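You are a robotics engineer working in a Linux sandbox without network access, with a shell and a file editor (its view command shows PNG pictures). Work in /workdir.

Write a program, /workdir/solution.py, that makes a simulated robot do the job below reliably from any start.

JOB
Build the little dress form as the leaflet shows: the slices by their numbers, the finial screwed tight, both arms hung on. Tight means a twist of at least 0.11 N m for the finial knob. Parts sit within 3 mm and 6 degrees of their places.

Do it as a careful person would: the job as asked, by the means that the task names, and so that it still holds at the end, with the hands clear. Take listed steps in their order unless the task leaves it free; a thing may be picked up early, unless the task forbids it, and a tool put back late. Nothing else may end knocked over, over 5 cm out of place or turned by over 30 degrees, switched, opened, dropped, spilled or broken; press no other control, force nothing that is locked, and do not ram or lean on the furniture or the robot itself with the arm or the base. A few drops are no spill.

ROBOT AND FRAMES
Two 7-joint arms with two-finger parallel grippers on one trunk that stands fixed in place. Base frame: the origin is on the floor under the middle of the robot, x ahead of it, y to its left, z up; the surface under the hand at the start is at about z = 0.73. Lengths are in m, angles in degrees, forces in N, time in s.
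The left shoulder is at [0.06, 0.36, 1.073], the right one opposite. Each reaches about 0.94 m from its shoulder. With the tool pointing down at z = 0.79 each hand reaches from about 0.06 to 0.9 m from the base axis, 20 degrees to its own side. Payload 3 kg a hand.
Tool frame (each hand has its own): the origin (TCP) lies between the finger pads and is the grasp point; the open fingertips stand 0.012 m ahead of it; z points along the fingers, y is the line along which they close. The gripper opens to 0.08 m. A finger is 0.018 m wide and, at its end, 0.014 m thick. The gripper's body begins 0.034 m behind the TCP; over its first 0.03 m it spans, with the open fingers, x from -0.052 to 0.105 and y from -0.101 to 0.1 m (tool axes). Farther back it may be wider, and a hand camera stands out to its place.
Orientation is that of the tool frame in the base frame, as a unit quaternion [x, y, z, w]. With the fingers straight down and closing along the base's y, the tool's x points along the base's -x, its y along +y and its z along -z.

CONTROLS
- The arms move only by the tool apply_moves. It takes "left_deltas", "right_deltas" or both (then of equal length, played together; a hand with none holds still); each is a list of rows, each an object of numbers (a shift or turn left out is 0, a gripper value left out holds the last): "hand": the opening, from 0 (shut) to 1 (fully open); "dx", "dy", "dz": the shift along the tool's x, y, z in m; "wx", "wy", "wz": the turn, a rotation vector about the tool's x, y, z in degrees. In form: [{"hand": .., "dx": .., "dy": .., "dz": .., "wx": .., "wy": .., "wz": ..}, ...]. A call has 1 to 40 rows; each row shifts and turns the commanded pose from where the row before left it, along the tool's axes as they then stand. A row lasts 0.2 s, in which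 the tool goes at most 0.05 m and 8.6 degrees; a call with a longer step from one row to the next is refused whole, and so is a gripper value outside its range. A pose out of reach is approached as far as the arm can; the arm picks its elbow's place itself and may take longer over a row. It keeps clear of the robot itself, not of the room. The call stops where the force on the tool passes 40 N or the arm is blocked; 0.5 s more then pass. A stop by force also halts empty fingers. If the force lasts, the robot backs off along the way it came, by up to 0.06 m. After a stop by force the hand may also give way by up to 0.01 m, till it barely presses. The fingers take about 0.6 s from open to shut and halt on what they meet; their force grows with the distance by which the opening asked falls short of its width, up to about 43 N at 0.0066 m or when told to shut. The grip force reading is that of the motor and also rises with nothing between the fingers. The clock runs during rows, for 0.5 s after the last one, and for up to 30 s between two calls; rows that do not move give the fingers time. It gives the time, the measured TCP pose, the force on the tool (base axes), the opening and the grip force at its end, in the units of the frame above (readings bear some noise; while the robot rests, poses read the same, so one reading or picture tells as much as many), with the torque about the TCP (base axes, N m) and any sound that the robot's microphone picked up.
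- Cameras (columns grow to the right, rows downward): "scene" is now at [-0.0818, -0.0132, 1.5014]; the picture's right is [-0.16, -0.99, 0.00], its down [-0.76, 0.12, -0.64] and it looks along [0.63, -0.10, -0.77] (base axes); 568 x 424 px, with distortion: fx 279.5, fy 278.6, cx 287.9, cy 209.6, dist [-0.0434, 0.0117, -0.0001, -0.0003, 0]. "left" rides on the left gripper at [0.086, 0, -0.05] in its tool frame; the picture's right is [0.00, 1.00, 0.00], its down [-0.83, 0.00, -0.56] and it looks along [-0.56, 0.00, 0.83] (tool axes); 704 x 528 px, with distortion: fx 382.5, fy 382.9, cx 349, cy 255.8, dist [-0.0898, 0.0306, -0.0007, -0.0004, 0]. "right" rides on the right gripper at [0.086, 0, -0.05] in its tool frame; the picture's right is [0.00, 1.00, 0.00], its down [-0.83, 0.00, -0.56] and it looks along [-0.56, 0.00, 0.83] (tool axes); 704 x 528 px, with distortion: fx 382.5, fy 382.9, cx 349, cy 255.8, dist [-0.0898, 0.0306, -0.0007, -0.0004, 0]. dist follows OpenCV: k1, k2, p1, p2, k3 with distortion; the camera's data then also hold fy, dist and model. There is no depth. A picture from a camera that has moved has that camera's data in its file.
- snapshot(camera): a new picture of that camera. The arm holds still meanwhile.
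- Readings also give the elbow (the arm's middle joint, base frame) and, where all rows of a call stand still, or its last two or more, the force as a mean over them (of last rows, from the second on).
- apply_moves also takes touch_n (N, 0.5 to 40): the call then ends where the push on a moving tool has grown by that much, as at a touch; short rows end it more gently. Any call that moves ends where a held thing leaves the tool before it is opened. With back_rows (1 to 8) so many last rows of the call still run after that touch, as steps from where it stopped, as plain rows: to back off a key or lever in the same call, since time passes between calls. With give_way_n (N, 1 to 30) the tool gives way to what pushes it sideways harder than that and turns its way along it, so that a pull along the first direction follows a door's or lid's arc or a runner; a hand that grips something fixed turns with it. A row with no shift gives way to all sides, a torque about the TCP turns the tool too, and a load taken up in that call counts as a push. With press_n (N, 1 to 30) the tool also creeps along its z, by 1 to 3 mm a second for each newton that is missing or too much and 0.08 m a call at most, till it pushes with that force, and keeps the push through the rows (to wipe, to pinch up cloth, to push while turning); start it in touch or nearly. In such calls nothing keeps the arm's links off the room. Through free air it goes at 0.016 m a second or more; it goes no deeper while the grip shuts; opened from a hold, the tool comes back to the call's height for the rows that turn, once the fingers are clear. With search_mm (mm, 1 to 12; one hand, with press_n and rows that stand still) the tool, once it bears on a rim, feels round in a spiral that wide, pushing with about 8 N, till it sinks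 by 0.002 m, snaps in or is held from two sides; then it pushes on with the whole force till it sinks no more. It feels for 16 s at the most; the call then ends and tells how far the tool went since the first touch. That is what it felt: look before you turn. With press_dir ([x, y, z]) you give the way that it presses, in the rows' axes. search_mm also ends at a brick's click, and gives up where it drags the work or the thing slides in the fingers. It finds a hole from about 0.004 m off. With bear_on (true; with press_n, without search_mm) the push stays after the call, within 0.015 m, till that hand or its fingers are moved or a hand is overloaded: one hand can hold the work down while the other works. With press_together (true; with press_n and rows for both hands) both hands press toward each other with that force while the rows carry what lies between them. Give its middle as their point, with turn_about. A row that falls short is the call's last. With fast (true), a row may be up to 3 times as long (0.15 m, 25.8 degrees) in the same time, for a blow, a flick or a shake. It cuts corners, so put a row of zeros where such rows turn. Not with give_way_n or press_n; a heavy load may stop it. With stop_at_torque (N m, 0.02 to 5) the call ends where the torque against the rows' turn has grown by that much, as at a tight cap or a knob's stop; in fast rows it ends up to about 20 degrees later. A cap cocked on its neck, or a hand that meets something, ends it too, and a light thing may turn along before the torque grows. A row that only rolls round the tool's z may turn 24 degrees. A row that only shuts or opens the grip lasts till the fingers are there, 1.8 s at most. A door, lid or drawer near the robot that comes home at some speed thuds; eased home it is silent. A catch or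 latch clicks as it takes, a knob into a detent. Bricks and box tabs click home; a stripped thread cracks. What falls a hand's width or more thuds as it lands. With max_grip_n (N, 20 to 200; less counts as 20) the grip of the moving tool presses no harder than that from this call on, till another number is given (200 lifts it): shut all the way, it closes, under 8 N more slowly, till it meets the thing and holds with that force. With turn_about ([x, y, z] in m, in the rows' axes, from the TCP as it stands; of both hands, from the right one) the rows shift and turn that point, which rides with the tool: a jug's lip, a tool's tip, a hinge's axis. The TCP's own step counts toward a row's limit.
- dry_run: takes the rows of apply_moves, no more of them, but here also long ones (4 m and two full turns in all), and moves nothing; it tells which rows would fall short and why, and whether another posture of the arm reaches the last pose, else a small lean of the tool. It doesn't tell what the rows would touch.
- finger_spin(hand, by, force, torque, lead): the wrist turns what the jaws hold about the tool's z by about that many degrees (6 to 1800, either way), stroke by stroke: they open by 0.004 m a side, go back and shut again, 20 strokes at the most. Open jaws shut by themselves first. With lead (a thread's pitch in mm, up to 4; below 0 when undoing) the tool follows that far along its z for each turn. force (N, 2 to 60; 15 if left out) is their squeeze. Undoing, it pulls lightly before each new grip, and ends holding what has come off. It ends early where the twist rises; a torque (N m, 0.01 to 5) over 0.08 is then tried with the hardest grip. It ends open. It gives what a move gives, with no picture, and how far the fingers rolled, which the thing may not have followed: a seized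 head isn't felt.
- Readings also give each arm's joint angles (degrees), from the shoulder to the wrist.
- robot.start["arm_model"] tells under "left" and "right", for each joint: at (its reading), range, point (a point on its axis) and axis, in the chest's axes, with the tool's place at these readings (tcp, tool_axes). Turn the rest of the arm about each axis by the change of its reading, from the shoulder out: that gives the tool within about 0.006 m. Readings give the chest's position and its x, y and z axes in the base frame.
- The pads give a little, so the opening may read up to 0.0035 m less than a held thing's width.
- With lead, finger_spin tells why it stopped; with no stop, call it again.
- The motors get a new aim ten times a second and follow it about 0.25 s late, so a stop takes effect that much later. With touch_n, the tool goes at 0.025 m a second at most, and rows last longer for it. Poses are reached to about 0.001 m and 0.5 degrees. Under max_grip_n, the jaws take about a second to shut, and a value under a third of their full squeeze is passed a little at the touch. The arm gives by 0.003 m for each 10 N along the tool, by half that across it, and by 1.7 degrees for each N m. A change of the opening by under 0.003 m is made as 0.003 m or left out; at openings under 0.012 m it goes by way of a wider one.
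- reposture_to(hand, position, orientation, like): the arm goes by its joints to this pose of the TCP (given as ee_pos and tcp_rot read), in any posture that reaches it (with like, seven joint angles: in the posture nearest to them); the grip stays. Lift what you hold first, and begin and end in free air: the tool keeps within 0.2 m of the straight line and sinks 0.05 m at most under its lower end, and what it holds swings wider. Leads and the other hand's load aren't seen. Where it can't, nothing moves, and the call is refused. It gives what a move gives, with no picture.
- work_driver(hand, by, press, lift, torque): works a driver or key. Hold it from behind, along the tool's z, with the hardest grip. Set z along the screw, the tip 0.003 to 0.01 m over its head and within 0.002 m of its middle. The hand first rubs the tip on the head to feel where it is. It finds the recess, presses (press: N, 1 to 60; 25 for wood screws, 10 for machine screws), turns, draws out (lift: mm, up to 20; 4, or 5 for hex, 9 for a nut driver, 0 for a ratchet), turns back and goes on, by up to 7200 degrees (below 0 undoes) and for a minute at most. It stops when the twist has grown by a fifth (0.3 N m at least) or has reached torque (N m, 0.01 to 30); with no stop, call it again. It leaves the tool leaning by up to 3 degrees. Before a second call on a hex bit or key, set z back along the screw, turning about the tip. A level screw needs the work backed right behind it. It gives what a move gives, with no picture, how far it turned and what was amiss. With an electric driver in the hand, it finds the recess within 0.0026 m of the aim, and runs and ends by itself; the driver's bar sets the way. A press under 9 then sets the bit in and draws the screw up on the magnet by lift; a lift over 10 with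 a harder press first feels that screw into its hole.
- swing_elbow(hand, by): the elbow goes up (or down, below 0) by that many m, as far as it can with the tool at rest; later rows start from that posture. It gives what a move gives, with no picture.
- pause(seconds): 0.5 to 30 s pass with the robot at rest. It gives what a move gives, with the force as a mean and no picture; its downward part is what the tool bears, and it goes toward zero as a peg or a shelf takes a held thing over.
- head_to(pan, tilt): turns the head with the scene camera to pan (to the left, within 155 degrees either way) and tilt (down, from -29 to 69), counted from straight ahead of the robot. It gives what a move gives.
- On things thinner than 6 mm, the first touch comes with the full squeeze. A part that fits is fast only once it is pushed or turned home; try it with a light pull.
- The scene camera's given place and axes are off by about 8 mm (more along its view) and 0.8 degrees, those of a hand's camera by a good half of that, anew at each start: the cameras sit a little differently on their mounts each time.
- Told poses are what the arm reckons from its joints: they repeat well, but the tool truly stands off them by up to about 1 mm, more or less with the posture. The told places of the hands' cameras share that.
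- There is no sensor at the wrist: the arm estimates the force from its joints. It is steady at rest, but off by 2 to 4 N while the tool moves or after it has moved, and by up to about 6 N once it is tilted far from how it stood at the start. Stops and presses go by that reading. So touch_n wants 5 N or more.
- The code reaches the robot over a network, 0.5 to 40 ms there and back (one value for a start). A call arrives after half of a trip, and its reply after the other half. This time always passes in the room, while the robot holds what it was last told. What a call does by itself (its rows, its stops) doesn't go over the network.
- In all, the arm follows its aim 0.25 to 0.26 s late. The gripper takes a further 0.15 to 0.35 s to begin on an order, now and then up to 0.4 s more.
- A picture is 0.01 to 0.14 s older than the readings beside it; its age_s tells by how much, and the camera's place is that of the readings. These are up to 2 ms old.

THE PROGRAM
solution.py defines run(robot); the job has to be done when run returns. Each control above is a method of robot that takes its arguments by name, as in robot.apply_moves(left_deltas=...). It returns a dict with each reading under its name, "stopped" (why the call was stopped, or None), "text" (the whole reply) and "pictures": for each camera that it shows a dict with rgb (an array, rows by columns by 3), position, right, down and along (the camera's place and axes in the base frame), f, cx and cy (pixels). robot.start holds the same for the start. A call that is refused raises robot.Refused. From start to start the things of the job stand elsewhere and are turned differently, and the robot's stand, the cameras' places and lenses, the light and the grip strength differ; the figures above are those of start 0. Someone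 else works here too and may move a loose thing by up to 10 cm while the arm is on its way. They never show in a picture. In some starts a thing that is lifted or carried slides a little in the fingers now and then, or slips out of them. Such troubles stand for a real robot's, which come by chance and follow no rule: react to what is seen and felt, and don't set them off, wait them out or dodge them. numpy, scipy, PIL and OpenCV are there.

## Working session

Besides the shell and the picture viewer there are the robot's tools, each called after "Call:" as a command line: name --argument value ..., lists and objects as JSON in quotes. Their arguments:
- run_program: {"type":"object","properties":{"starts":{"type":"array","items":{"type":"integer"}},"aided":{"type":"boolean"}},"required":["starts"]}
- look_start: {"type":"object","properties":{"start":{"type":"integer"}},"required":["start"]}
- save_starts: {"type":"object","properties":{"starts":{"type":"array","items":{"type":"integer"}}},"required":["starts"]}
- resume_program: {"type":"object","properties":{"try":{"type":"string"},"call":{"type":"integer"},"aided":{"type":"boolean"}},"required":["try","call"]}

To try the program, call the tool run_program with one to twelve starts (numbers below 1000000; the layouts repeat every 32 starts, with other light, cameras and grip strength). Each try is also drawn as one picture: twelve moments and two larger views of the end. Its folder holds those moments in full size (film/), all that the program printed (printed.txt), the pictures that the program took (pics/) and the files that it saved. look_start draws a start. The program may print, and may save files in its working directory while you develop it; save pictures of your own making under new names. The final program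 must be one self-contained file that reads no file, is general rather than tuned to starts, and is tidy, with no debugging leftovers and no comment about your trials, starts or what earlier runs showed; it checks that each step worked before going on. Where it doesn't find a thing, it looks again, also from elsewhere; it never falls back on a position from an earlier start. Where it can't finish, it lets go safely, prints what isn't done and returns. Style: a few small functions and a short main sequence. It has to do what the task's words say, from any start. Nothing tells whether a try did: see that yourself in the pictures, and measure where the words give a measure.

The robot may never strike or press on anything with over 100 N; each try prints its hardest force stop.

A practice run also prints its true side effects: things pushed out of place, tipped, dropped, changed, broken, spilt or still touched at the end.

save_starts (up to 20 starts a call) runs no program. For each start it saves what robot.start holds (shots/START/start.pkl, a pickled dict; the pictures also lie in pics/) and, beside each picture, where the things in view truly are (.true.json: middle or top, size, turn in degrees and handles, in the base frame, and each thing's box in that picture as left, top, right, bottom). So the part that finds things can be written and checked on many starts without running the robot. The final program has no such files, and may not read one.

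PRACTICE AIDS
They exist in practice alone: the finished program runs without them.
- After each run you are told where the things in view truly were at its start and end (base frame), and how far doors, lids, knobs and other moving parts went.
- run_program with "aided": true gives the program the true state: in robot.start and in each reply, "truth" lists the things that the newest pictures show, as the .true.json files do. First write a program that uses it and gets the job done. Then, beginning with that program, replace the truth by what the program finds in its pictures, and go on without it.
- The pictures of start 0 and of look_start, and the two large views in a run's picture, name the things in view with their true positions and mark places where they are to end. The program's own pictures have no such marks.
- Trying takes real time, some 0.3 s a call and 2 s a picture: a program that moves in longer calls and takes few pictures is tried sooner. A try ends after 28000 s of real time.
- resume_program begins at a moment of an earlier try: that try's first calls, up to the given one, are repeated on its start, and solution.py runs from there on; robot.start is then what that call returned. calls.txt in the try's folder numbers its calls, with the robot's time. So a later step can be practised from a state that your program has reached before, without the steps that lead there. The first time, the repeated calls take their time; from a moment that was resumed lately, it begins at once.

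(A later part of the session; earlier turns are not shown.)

View /workdir/runs/004_start0/film.png

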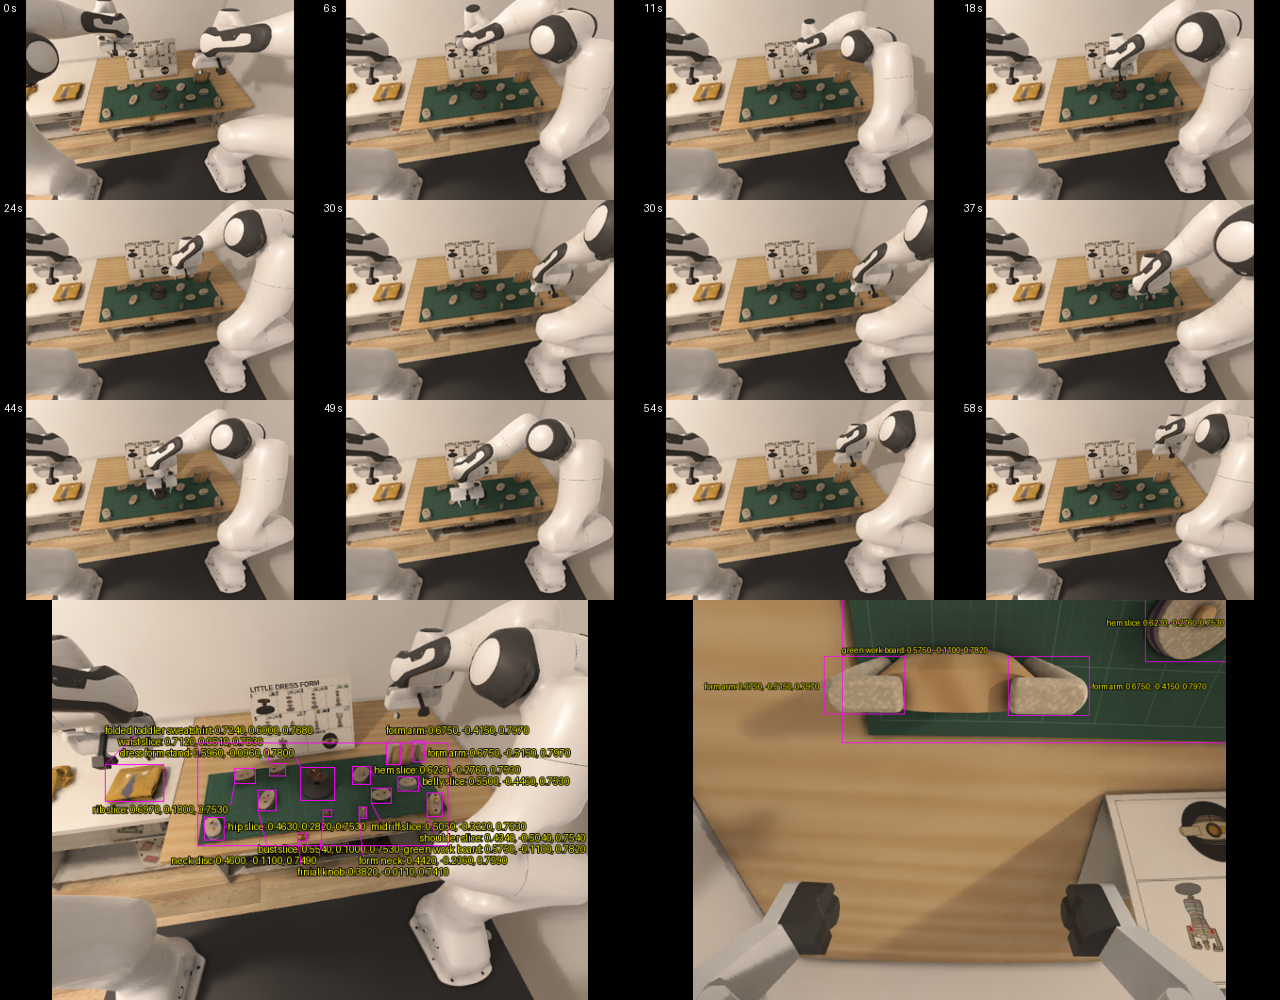

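```bash
cd /workdir/runs/004_start0; python3 -c "
import cv2,numpy as np
L=[cv2.imread(f'leaf{i}.png')[::-1,::-1] for i in range(5)]
cv2.imwrite('../../dev/m.png',cv2.resize(L[0],None,fx=2.2,fy=2.2,interpolation=cv2.INTER_CUBIC))
cv2.imwrite('../../dev/m2.png',cv2.resize(np.vstack([np.hstack([L[1],L[2]]),np.hstack([L[4],L[3]])]),None,fx=1.35,fy=1.35,interpolation=cv2.INTER_CUBIC))
"
```

```text
(no output)
```

View /workdir/dev/m.png

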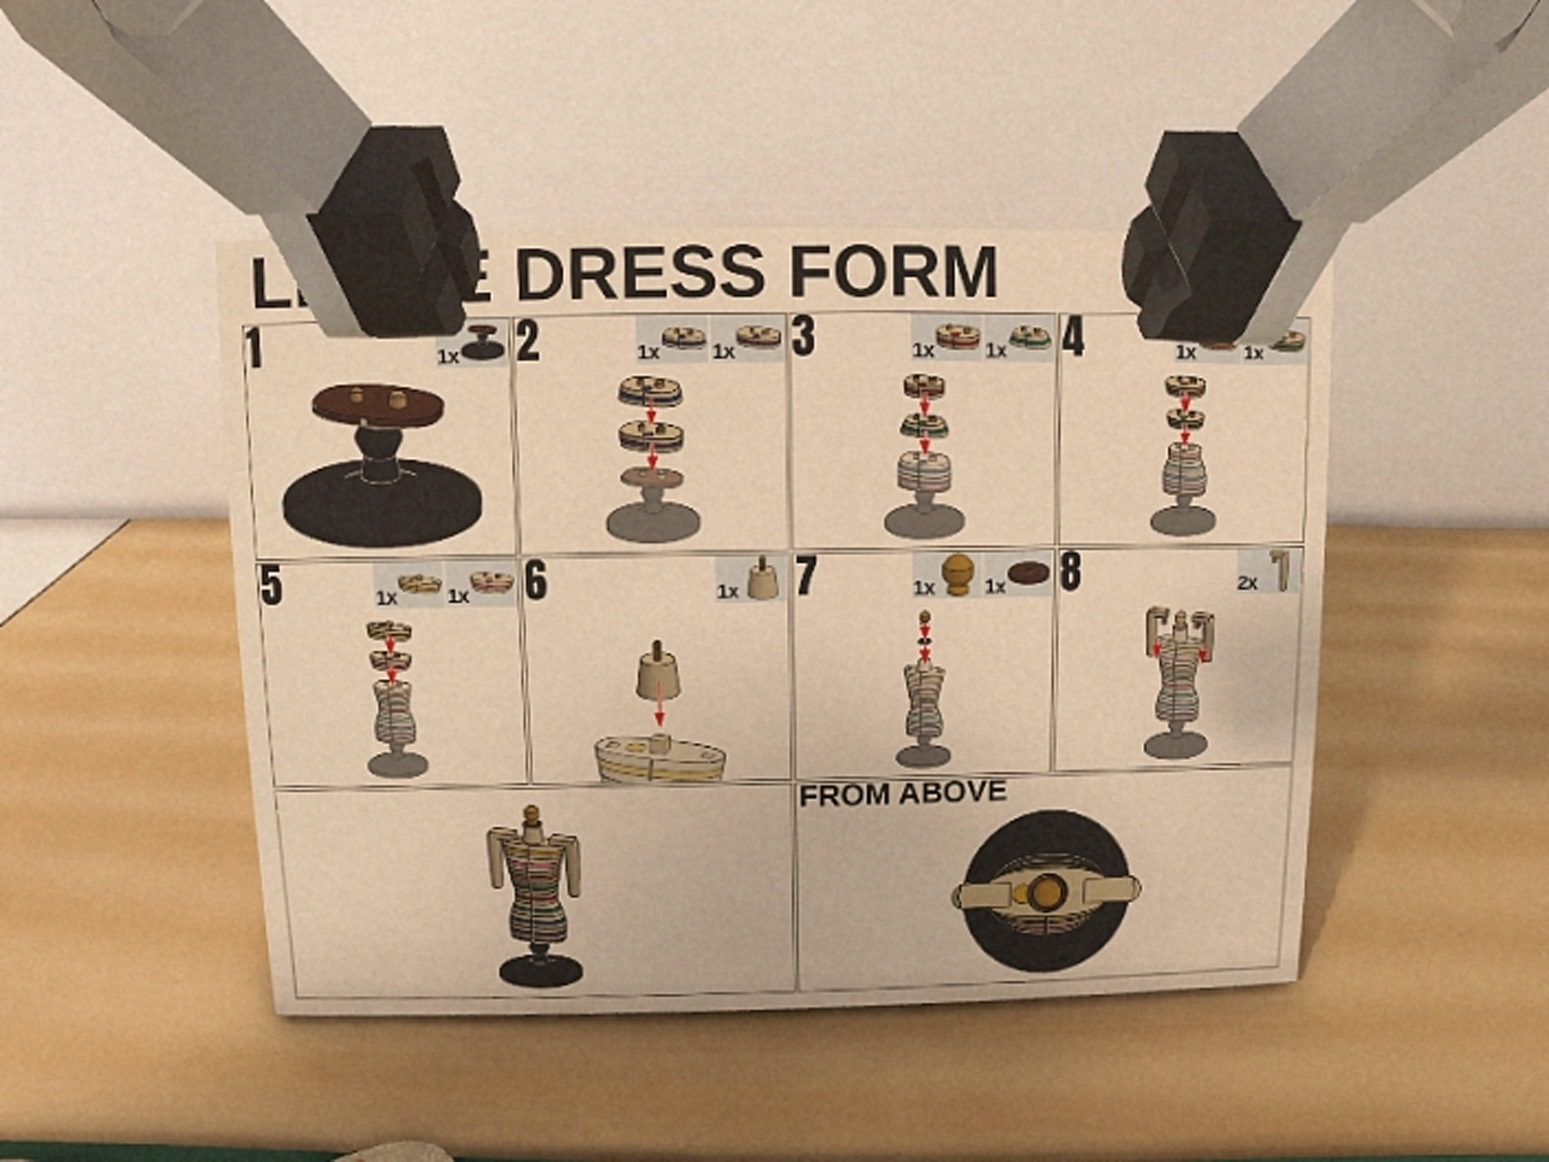

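View /workdir/dev/m2.png

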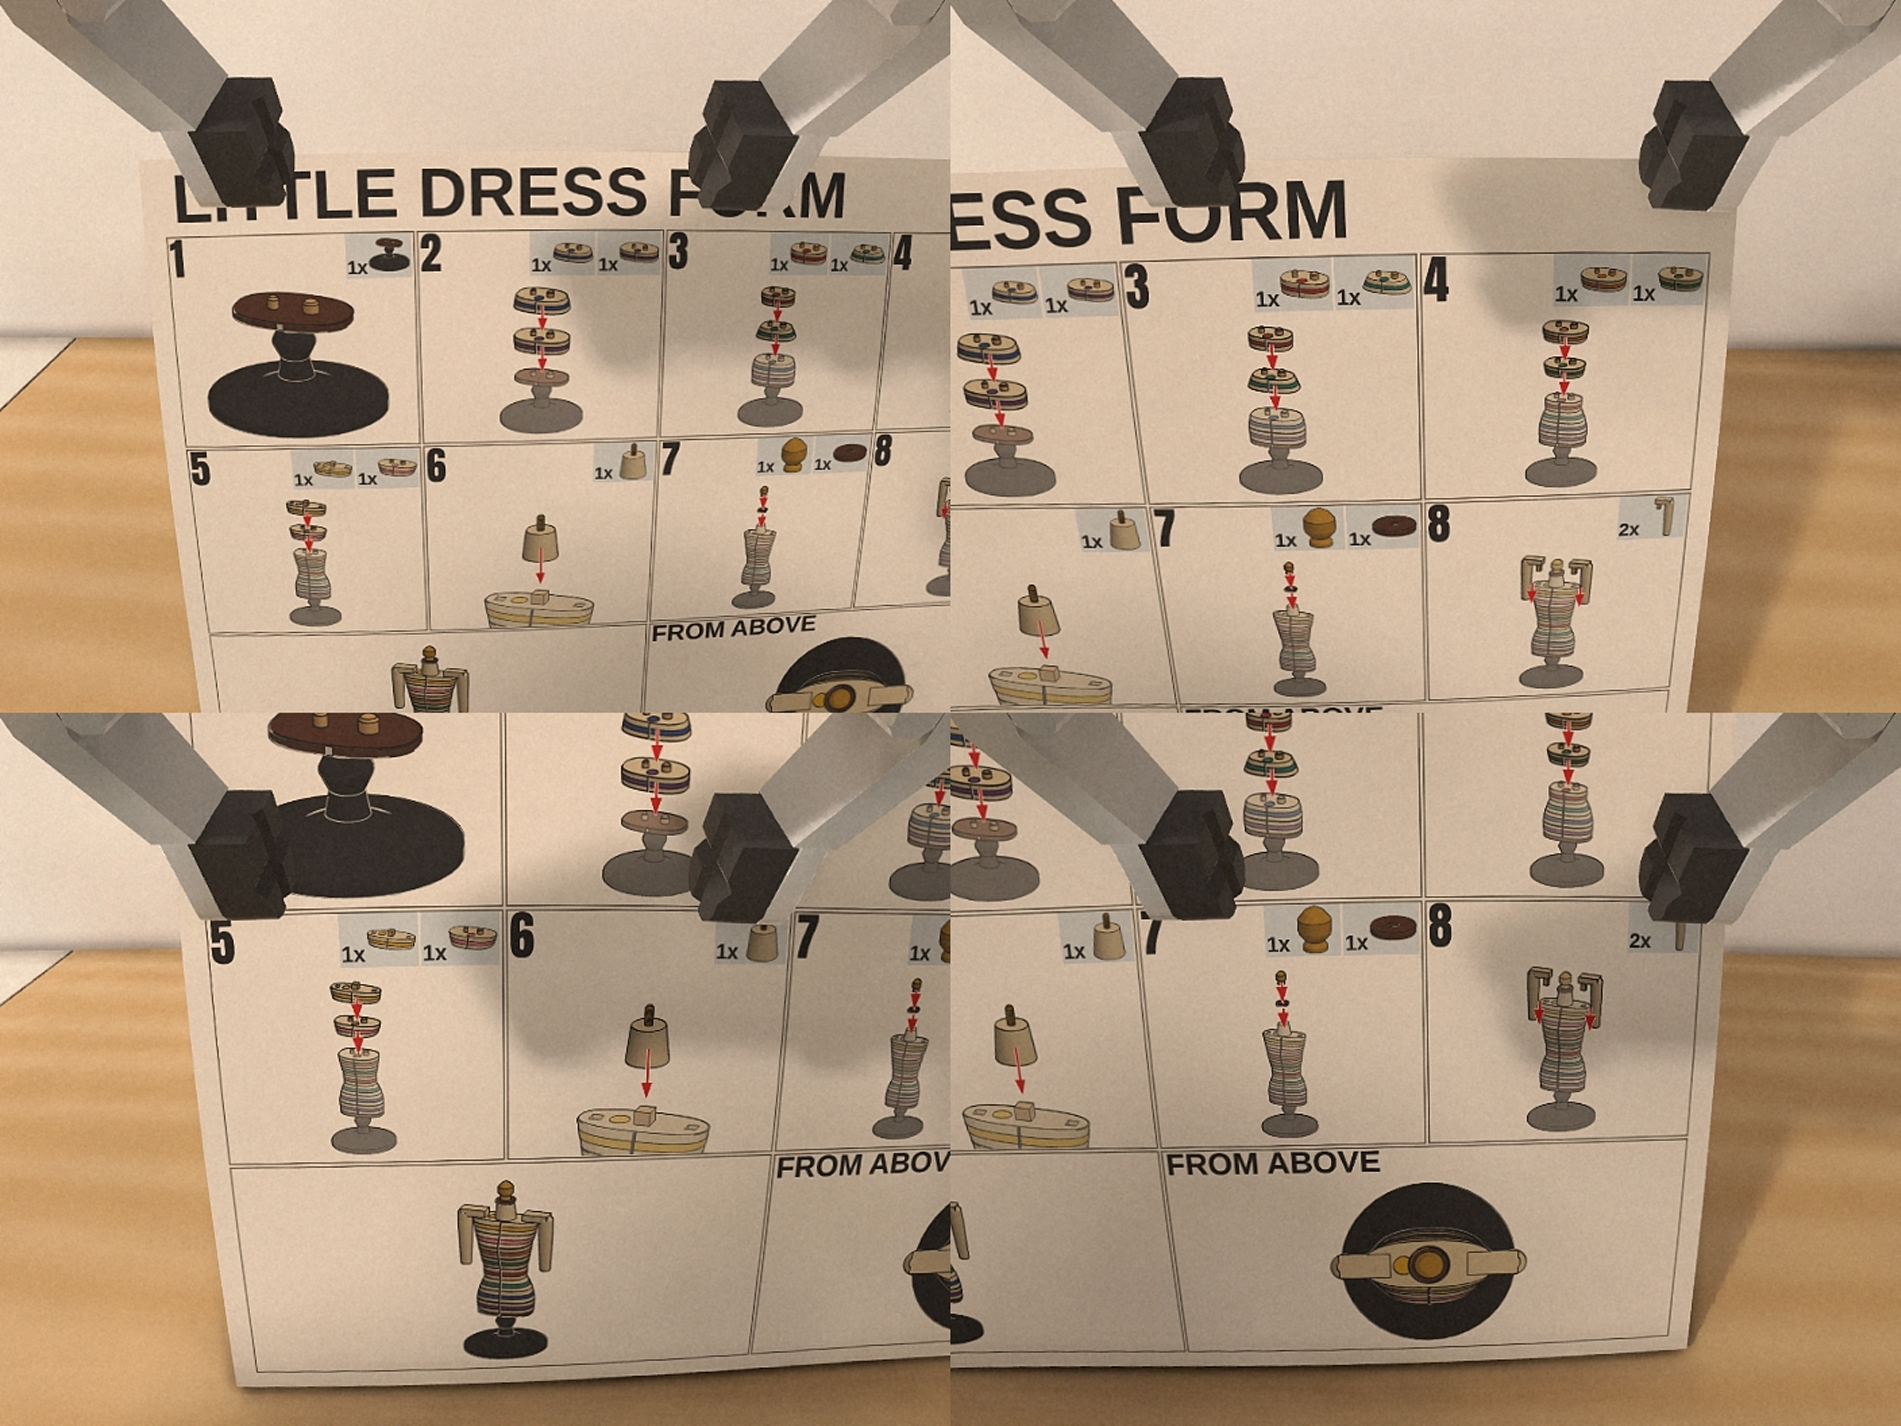

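```bash
cd /workdir/runs/004_start0; python3 -c "
import cv2,numpy as np
def c(n,w=130,h=100,k=2.4):
    im=cv2.imread(n+'.png')[256-h:256+h,349-w:349+w][::-1,::-1]; return cv2.resize(im,(624,480),interpolation=cv2.INTER_CUBIC)
cv2.imwrite('../../dev/m.png',np.vstack([np.hstack([c(n+s) for n in ('stand','hem','shoulder')]) for s in ('_a','_b')]))
cv2.imwrite('../../dev/m2.png',np.vstack([np.hstack([c(n+s,65,50) for n in ('neck','disc','finial')]) for s in ('_a','_b')]+[np.hstack([c('arm_a',195,150),c('arm_b',195,150),c('stand_a',195,150)])]))
"
```

```text
(no output)
```

View /workdir/dev/m.png

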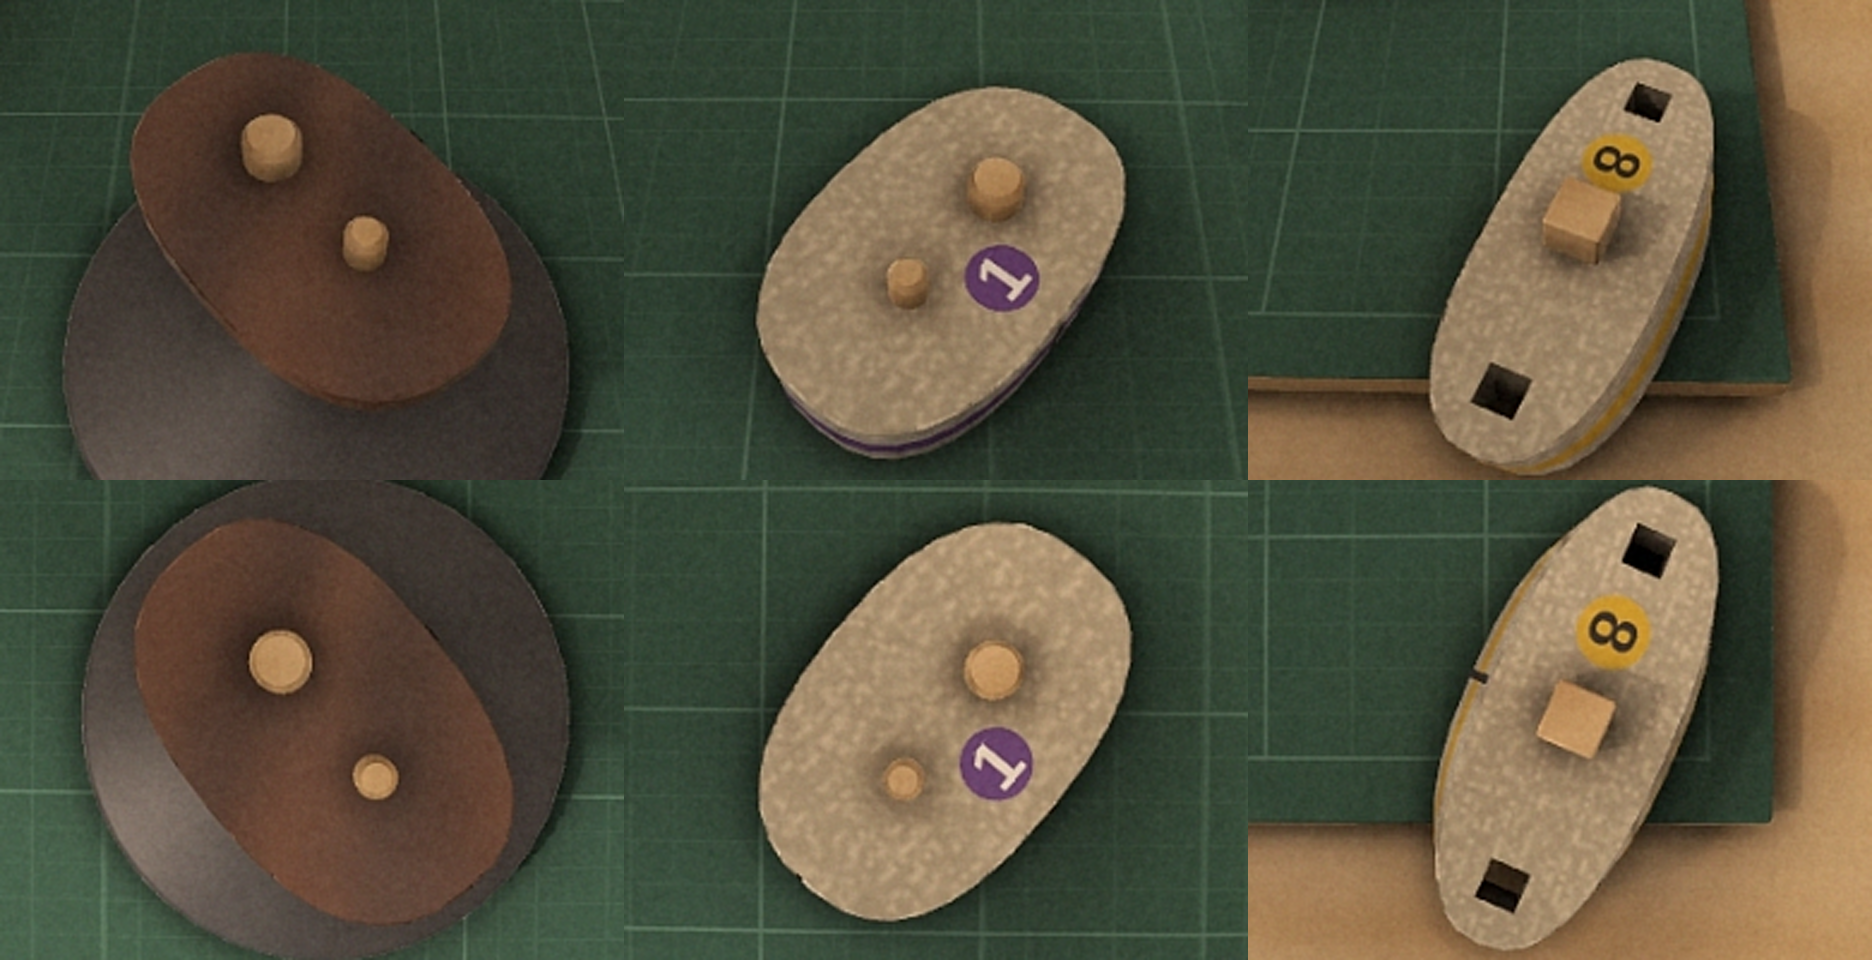

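View /workdir/dev/m2.png

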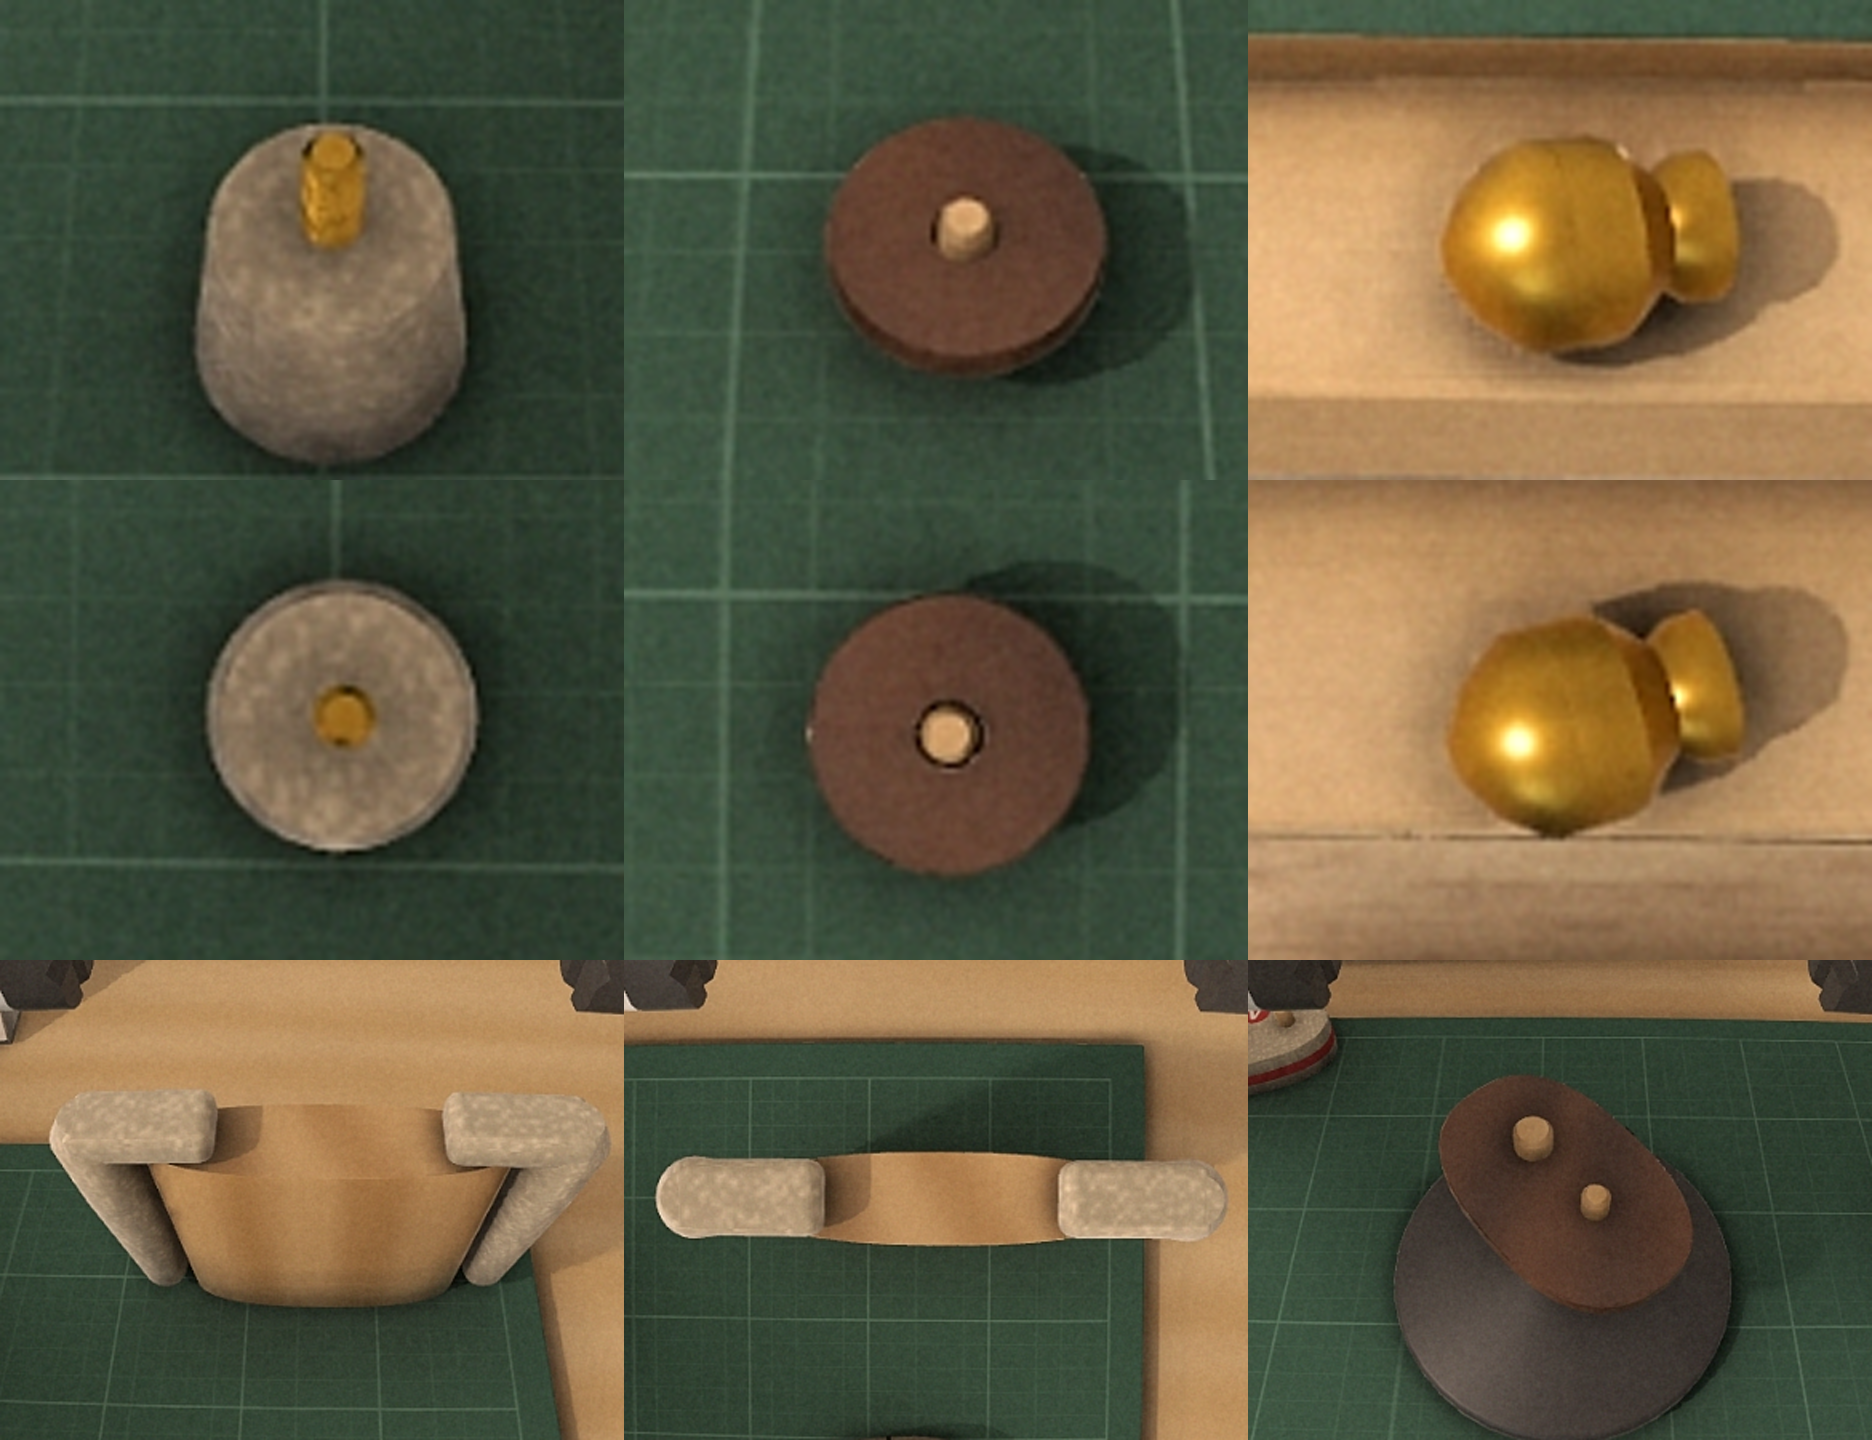

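```bash
cd /workdir/dev; cat > cam0.py <<'E'
import numpy as np, cv2, pickle
def proj(pic,P):
    R=np.array([pic['right'],pic['down'],pic['along']]).T
    q=(np.asarray(P)-pic['position'])@R
    x,y=q[...,0]/q[...,2],q[...,1]/q[...,2]; r2=x*x+y*y; k1,k2,p1,p2,k3=pic['dist']
    s=1+r2*(k1+r2*(k2+r2*k3))
    return np.stack([pic['f']*(x*s+2*p1*x*y+p2*(r2+2*x*x))+pic['cx'],pic['fy']*(y*s+p1*(r2+2*y*y)+2*p2*x*y)+pic['cy']],-1)
def rect(pic,c,hx,hy,z,res):
    X,Y=np.meshgrid(c[0]-np.arange(-hx,hx,res),c[1]-np.arange(-hy,hy,res),indexing='ij')
    uv=proj(pic,np.stack([X,Y,0*X+z],-1)).astype(np.float32)
    return cv2.remap(pic['rgb'],uv[...,0],uv[...,1],cv2.INTER_CUBIC)
E
python3 -c "
from cam0 import *
s=pickle.load(open('../shots/0/start.pkl','rb'))
a=rect(s['pictures']['right'],(0.575,-0.11),0.2,0.48,0.739,0.0006)
p=pickle.load(open('../runs/004_start0/neck_b.pkl','rb'))
b=rect(p[0],(0.575,-0.11),0.2,0.48,0.739,0.0006)
cv2.imwrite('m.png',np.vstack([a,b])[...,::-1])
print(p[1])
for i in range(0,32,3):
  s=pickle.load(open(f'../shots/{i}/start.pkl','rb'))
  for c in ('left','right'):
    p=s['pictures'][c]; print(i,c,p['rgb'].shape,p['f'],p['fy'],p['cx'],p['cy'],p['dist'],(p['position']-s[c+'_ee_pos']).round(4),p['along'])
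" | cut -c1-700; head -c 2500 ../runs/004_start0/printed.txt | head -1 | cut -c1-600
```

```text
[{'name': 'dress form stand', 'centre': [0.596, -0.096, 0.78], 'size': [0.13, 0.13, 0.083], 'yaw': 40.0, 'tilt': 0, 'foot_top_z': [0.739, 0.822]}, {'name': 'hem slice', 'centre': [0.623, -0.276, 0.753], 'size': [0.088, 0.057, 0.028], 'yaw': -39.0, 'tilt': 0, 'foot_top_z': [0.739, 0.767]}, {'name': 'hip slice', 'centre': [0.463, 0.282, 0.753], 'size': [0.088, 0.057, 0.028], 'yaw': 21.0, 'tilt': 0, 'foot_top_z': [0.739, 0.767]}, {'name': 'belly slice', 'centre': [0.55, -0.446, 0.753], 'size': [0.08, 0.052, 0.028], 'yaw': 95.0, 'tilt': 0, 'foot_top_z': [0.739, 0.767]}, {'name': 'waist slice', 'centre': [0.712, 0.051, 0.753], 'size': [0.066, 0.044, 0.028], 'yaw': 111.0, 'tilt': 0, 'foot_top_z': 
0 left (528, 704, 3) 382.5 382.9 349.0 255.8 [-0.0898  0.0306 -0.0007 -0.0004  0.    ] [-0.0864 -0.0002  0.0497] [ 5.598e-01  8.000e-04 -8.287e-01]
0 right (528, 704, 3) 382.5 382.9 349.0 255.8 [-0.0898  0.0306 -0.0007 -0.0004  0.    ] [-0.0858  0.0015  0.0488] [ 5.622e-01  3.000e-04 -8.270e-01]
3 left (528, 704, 3) 382.5 382.9 349.0 255.8 [-0.0898  0.0306 -0.0007 -0.0004  0.    ] [-0.0864 -0.0003  0.0496] [ 0.5646  0.0018 -0.8254]
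3 right (528, 704, 3) 382.5 382.9 349.0 255.8 [-0.0898  0.0306 -0.0007 -0.0004  0.    ] [-0.0859  0.0012  0.0489] [ 0.5647  0.0024 -0.8253]
6 left (528, 704, 3) 382.5 382.9 349.0 255.8 [-0.0898  0.0306 -0.0007 -0.0004  0.    ] [-0.0858  0.0004  0.0492] [ 0.564   0.0021 -0.8258]
6 right (528, 704, 3) 382.5 382.9 349.0 255.8 [-0.0898  0.0306 -0.0007 -0.0004  0.    ] [-0.0859 -0.001   0.0487] [ 0.5644  0.0009 -0.8255]
9 left (528, 704, 3) 382.5 382.9 349.0 255.8 [-0.0898  0.0306 -0.0007 -0.0004  0.    ] [-0.0861  0.0002  0.0496] [ 5.644e-01 -2.000e-04 -8.255e-01]
9 right (528, 704, 3) 382.5 382.9 349.0 255.8 [-0.0898  0.0306 -0.0007 -0.0004  0.    ] [-0.0863 -0.0012  0.0495] [ 5.625e-01  5.000e-04 -8.268e-01]
12 left (528, 704, 3) 382.5 382.9 349.0 255.8 [-0.0898  0.0306 -0.0007 -0.0004  0.    ] [-0.0862  0.      0.0496] [ 5.615e-01  4.000e-04 -8.275e-01]
12 right (528, 704, 3) 382.5 382.9 349.0 255.8 [-0.0898  0.0306 -0.0007 -0.0004  0.    ] [-0.0876 -0.0002  0.0489] [ 0.5622  0.0011 -0.8271]
15 left (528, 704, 3) 382.5 382.9 349.0 255.8 [-0.0898  0.0306 -0.0007 -0.0004  0.    ] [-0.0864 -0.0001  0.0498] [ 5.620e-01  1.000e-04 -8.272e-01]
15 right (528, 704, 3) 382.5 382.9 349.0 255.8 [-0.0898  0.0306 -0.0007 -0.0004  0.    ] [-0.085   0.0009  0.0493] [ 5.612e-01 -3.000e-04 -8.277e-01]
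18 left (528, 704, 3) 382.5 382.9 349.0 255.8 [-0.0898  0.0306 -0.0007 -0.0004  0.    ] [-0.0857  0.0002  0.0495] [ 0.5618 -0.0014 -0.8272]
18 right (528, 704, 3) 382.5 382.9 349.0 255.8 [-0.0898  0.0306 -0.0007 -0.0004  0.    ] [-0.087  -0.0019  0.0488] [ 0.563   0.0017 -0.8265]
21 left (528, 704, 3) 382.5 382.9 349.0 255.8 [-0.0898  0.0306 -0.0007 -0.0004  0.    ] [-0.0859 -0.0001  0.0497] [ 0.5627  0.0009 -0.8267]
21 right (528, 704, 3) 382.5 382.9 349.0 255.8 [-0.0898  0.0306 -0.0007 -0.0004  0.    ] [-0.0868 -0.0007  0.0493] [ 0.5627  0.0016 -0.8267]
24 left (528, 704, 3) 382.5 382.9 349.0 255.8 [-0.0898  0.0306 -0.0007 -0.0004  0.    ] [-0.0865  0.0003  0.0499] [ 0.5629  0.0011 -0.8266]
24 right (528, 704, 3) 382.5 382.9 349.0 255.8 [-0.0898  0.0306 -0.0007 -0.0004  0.    ] [-0.0853 -0.0015  0.0486] [ 5.638e-01  6.000e-04 -8.259e-01]
27 left (528, 704, 3) 382.5 382.9 349.0 255.8 [-0.0898  0.0306 -0.0007 -0.0004  0.    ] [-0.086  -0.0004  0.0499] [ 0.5604  0.0012 -0.8282]
27 right (528, 704, 3) 382.5 382.9 349.0 255.8 [-0.0898  0.0306 -0.0007 -0.0004  0.    ] [-0.0874 -0.0007  0.0492] [ 0.5599  0.0012 -0.8286]
30 left (528, 704, 3) 382.5 382.9 349.0 255.8 [-0.0898  0.0306 -0.0007 -0.0004  0.    ] [-0.086   0.0003  0.0499] [ 5.619e-01 -4.000e-04 -8.272e-01]
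30 right (528, 704, 3) 382.5 382.9 349.0 255.8 [-0.0898  0.0306 -0.0007 -0.0004  0.    ] [-0.0861 -0.0012  0.0494] [ 5.625e-01 -6.000e-04 -8.268e-01]
[{'name': 'dress form stand', 'centre': [0.596, -0.096, 0.78], 'size': [0.13, 0.13, 0.083], 'yaw': 40.0, 'tilt': 0, 'foot_top_z': [0.739, 0.822]}, {'name': 'hem slice', 'centre': [0.623, -0.276, 0.753], 'size': [0.088, 0.057, 0.028], 'yaw': -39.0, 'tilt': 0, 'foot_top_z': [0.739, 0.767]}, {'name': 'hip slice', 'centre': [0.463, 0.282, 0.753], 'size': [0.088, 0.057, 0.028], 'yaw': 21.0, 'tilt': 0, 'foot_top_z': [0.739, 0.767]}, {'name': 'belly slice', 'centre': [0.55, -0.446, 0.753], 'size': [0.08, 0.052, 0.028], 'yaw': 95.0, 'tilt': 0, 'foot_top_z': [0.739, 0.767]}, {'name': 'waist slice', 'ce
```

View /workdir/dev/m.png

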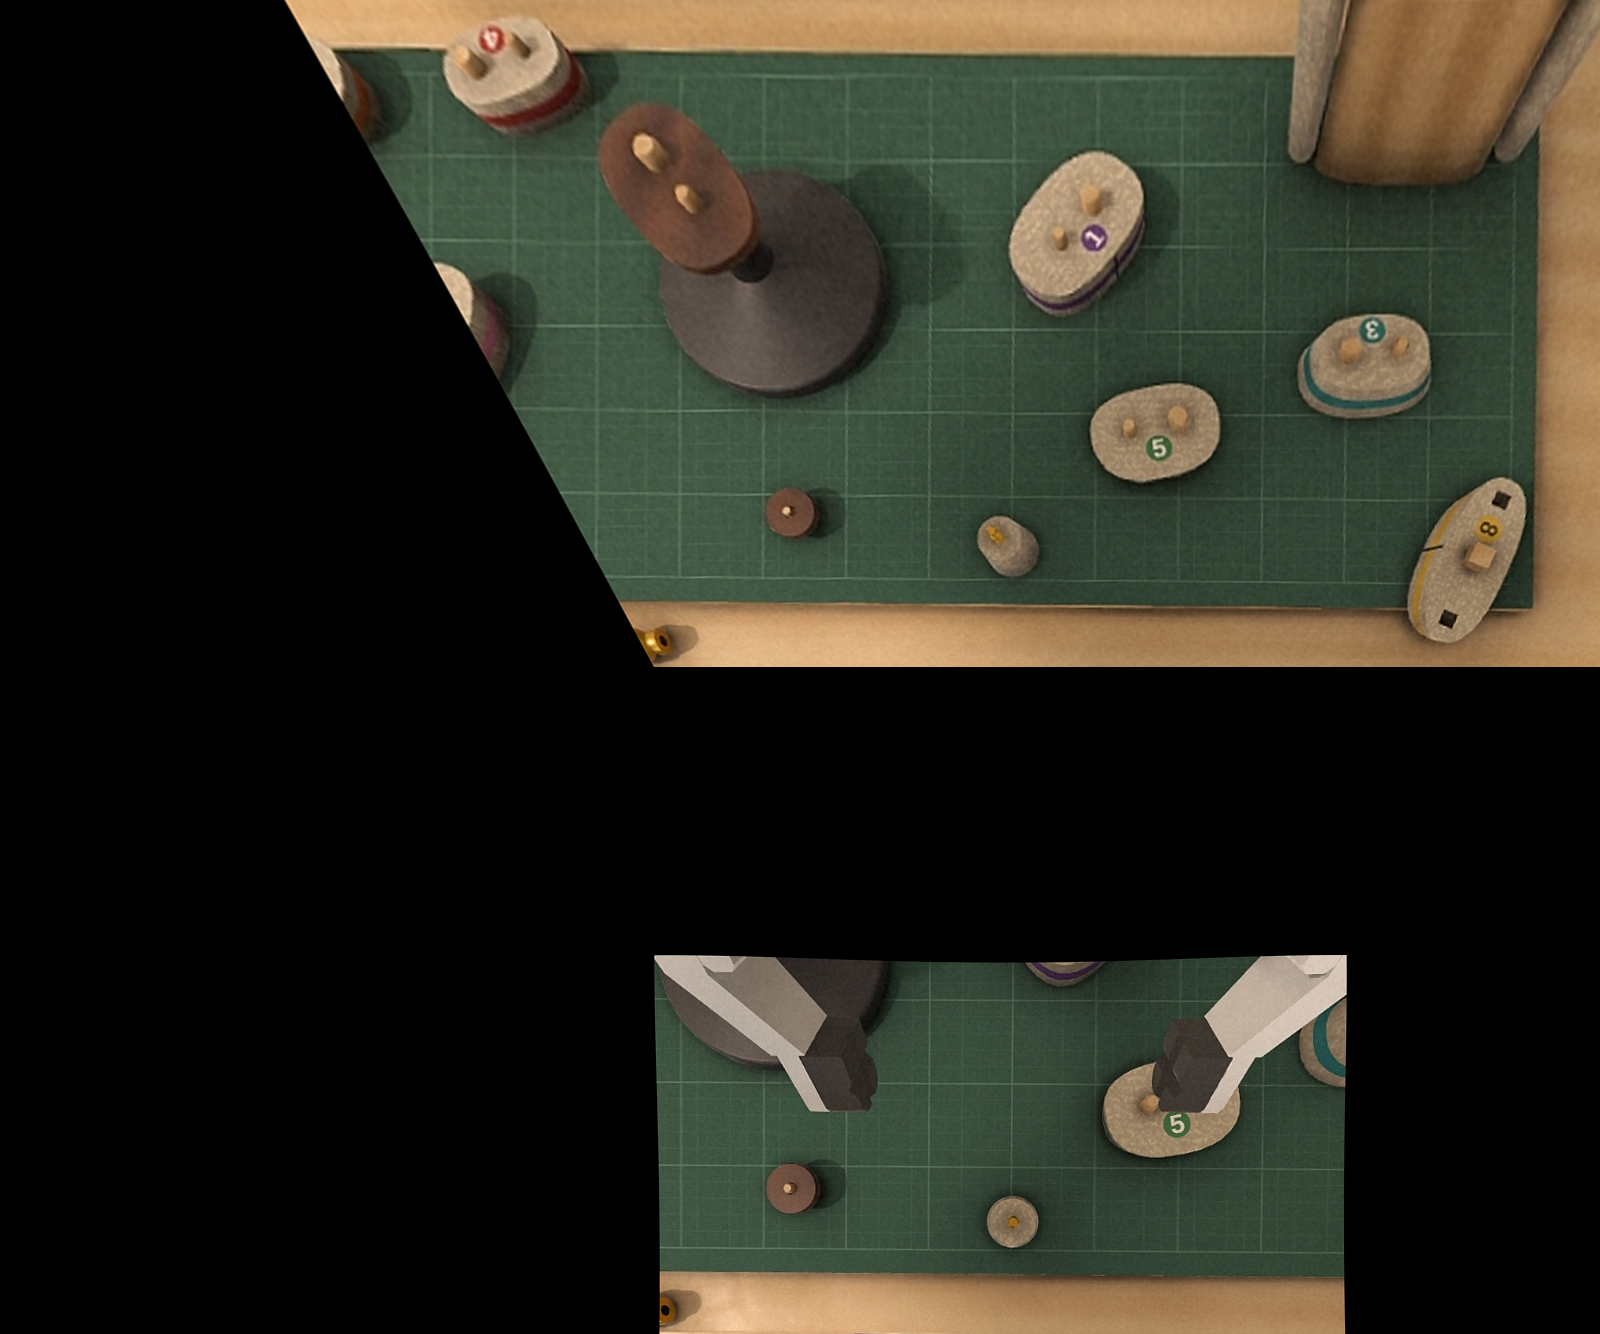

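```bash
cd /workdir/dev; python3 -c "
from cam0 import *
import glob
from scipy.spatial.transform import Rotation as Rot
for f in sorted(glob.glob('../runs/004_start0/*.pkl')):
  p,_,l=pickle.load(open(f,'rb'))
  R=Rot.from_quat(l['right_tcp_rot']).as_matrix()
  print(f[-14:],(R.T@(p['position']-l['right_ee_pos'])*1e3).round(2),(R.T@p['along']).round(4),(R.T@p['right']).round(4),p['age_s'])
for i in range(0,32,4):
  l=pickle.load(open(f'../shots/{i}/start.pkl','rb'))
  for c in ('left','right'):
    p=l['pictures'][c]; R=Rot.from_quat(l[c+'_tcp_rot']).as_matrix()
    print(i,c,(R.T@(p['position']-l[c+'_ee_pos'])*1e3).round(2),(R.T@p['along']).round(4),(R.T@p['right']).round(4),p['age_s'])
"; sed -n 2,12p ../runs/004_start0/printed.txt | cut -c1-300
```

```text
art0/arm_a.pkl [ 85.55   1.24 -48.9 ] [-5.623e-01 -8.000e-04  8.270e-01] [-1.2e-03  1.0e+00  2.0e-04] 0.041
art0/arm_b.pkl [ 84.71   1.64 -49.52] [-5.624e-01 -5.000e-04  8.269e-01] [-5.e-04  1.e+00  2.e-04] 0.044
rt0/disc_a.pkl [ 85.33   1.39 -48.75] [-5.620e-01  1.000e-04  8.271e-01] [9.e-04 1.e+00 7.e-04] 0.046
rt0/disc_b.pkl [ 85.07   1.19 -49.54] [-5.622e-01 -4.000e-04  8.270e-01] [0.e+00 1.e+00 5.e-04] 0.019
0/finial_a.pkl [ 85.33   1.19 -49.18] [-5.611e-01  7.000e-04  8.277e-01] [ 7.e-04  1.e+00 -4.e-04] 0.024
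0/finial_b.pkl [ 85.08   1.42 -49.45] [-0.5625 -0.0012  0.8268] [-4.0e-04  1.0e+00  1.2e-03] 0.023
art0/hem_a.pkl [ 85.44   1.56 -48.95] [-0.5618 -0.002   0.8272] [-8.0e-04  1.0e+00  1.8e-03] 0.046
art0/hem_b.pkl [ 84.62   1.33 -49.58] [-0.5607  0.001   0.8281] [ 1.1e-03  1.0e+00 -4.0e-04] 0.033
art0/leaf0.pkl [ 86.28   1.21 -48.7 ] [-0.5619 -0.0009  0.8271] [2.0e-04 1.0e+00 1.2e-03] 0.028
art0/leaf1.pkl [ 85.87   1.45 -49.05] [-5.613e-01  7.000e-04  8.276e-01] [ 6.e-04  1.e+00 -5.e-04] 0.042
art0/leaf2.pkl [ 85.91   1.27 -48.86] [-5.624e-01 -2.000e-04  8.270e-01] [7.e-04 1.e+00 8.e-04] 0.044
art0/leaf3.pkl [ 86.33   1.4  -48.87] [-5.629e-01  1.000e-04  8.265e-01] [ 1.e-04  1.e+00 -1.e-04] 0.037
art0/leaf4.pkl [ 86.28   1.68 -48.84] [-5.630e-01 -5.000e-04  8.264e-01] [-8.e-04  1.e+00  0.e+00] 0.022
rt0/neck_a.pkl [ 85.64   1.44 -48.92] [-5.621e-01 -3.000e-04  8.272e-01] [0.e+00 1.e+00 4.e-04] 0.043
rt0/neck_b.pkl [ 84.83   1.39 -49.31] [-5.608e-01 -4.000e-04  8.279e-01] [1.e-04 1.e+00 5.e-04] 0.029
shoulder_a.pkl [ 85.49   1.44 -48.89] [-0.5615 -0.0015  0.8274] [-9.0e-04  1.0e+00  1.2e-03] 0.017
shoulder_b.pkl [ 84.91   1.47 -49.58] [-0.5615 -0.0013  0.8275] [7.e-04 1.e+00 2.e-03] 0.027
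t0/stand_a.pkl [ 85.65   1.6  -48.89] [-5.626e-01 -7.000e-04  8.267e-01] [6.0e-04 1.0e+00 1.2e-03] 0.048
t0/stand_b.pkl [ 84.45   1.68 -49.35] [-0.5612 -0.0019  0.8276] [-6.0e-04  1.0e+00  1.9e-03] 0.032
0 left [ 8.660e+01 -3.000e-02 -4.935e+01] [-5.631e-01 -3.000e-04  8.265e-01] [6.e-04 1.e+00 9.e-04] 0.02
0 right [ 85.8   1.5 -48.8] [-5.622e-01  3.000e-04  8.270e-01] [6.e-04 1.e+00 1.e-04] 0.034
4 left [ 86.1   -0.43 -49.6 ] [-5.626e-01 -3.000e-04  8.268e-01] [-0.e+00  1.e+00  5.e-04] 0.053
4 right [ 87.7    0.7  -48.82] [-5.633e-01 -7.000e-04  8.264e-01] [4.0e-04 1.0e+00 1.3e-03] 0.031
8 left [ 86.2   -0.43 -49.5 ] [-0.5636 -0.0019  0.8261] [-0.0014  1.      0.0013] 0.023
8 right [ 87.    1.1 -48.9] [-0.5639 -0.0011  0.8259] [2.0e-04 1.0e+00 1.4e-03] 0.043
12 left [ 86.2   -0.17 -49.6 ] [-0.5615  0.0015  0.8275] [ 0.0012  1.     -0.001 ] 0.1
12 right [ 87.6  -0.2 -48.9] [-0.5622  0.0011  0.8271] [ 8.e-04  1.e+00 -7.e-04] 0.096
16 left [ 86.2  -0.4 -49.6] [-0.563   0.0018  0.8265] [ 2.7e-03  1.0e+00 -3.0e-04] 0.023
16 right [ 87.    1.  -49.3] [-0.5625  0.0016  0.8267] [ 2.7e-03  1.0e+00 -1.0e-04] 0.041
20 left [ 8.69e+01  7.00e-02 -4.99e+01] [-0.5614 -0.0021  0.8275] [-0.001   1.      0.0018] 0.108
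20 right [ 85.6   1.5 -49.1] [-5.621e-01 -6.000e-04  8.271e-01] [0.001  1.     0.0013] 0.106
24 left [ 86.5    0.47 -49.9 ] [-0.5629 -0.      0.8266] [4.e-04 1.e+00 3.e-04] 0.036
24 right [ 85.3   -1.33 -48.6 ] [-5.638e-01 -5.000e-04  8.259e-01] [3.e-04 1.e+00 9.e-04] 0.028
28 left [ 8.65e+01 -3.00e-02 -4.97e+01] [-5.642e-01  5.000e-04  8.257e-01] [1.2e-03 1.0e+00 2.0e-04] 0.019
28 right [ 84.6    0.97 -48.9 ] [-0.5632  0.0011  0.8263] [ 1.5e-03  1.0e+00 -4.0e-04] 0.041
go left [0.5  0.4  1.05] err mm [-0.7 -0.7 -0.4] deg 0.26 None t 2.0 pics [] j [4.2, -17.1, -9.0, 140.3, -2.9, 56.7, -2.8] F [1.9, -2.1, 0.6]
time: 2.0
left_ee_pos: [0.4993, 0.3993, 1.0496]
left_tcp_rot: [-0.001, 1.0, -0.002, 0.0]
left_ft_force: [1.9, -2.1, 0.6]
left_wrist_torque: [0.15, 0.11, 0.06]
left_finger_gap: 0.0799
left_grip_force: 0.1
left_joint angles: [4.2, -17.1, -9.0, 140.3, -2.9, 56.7, -2.8]
left_elbow: [0.046, 0.374, 1.3991]
right_ee_pos: [0.4247, -0.3489, 1.0615]
```

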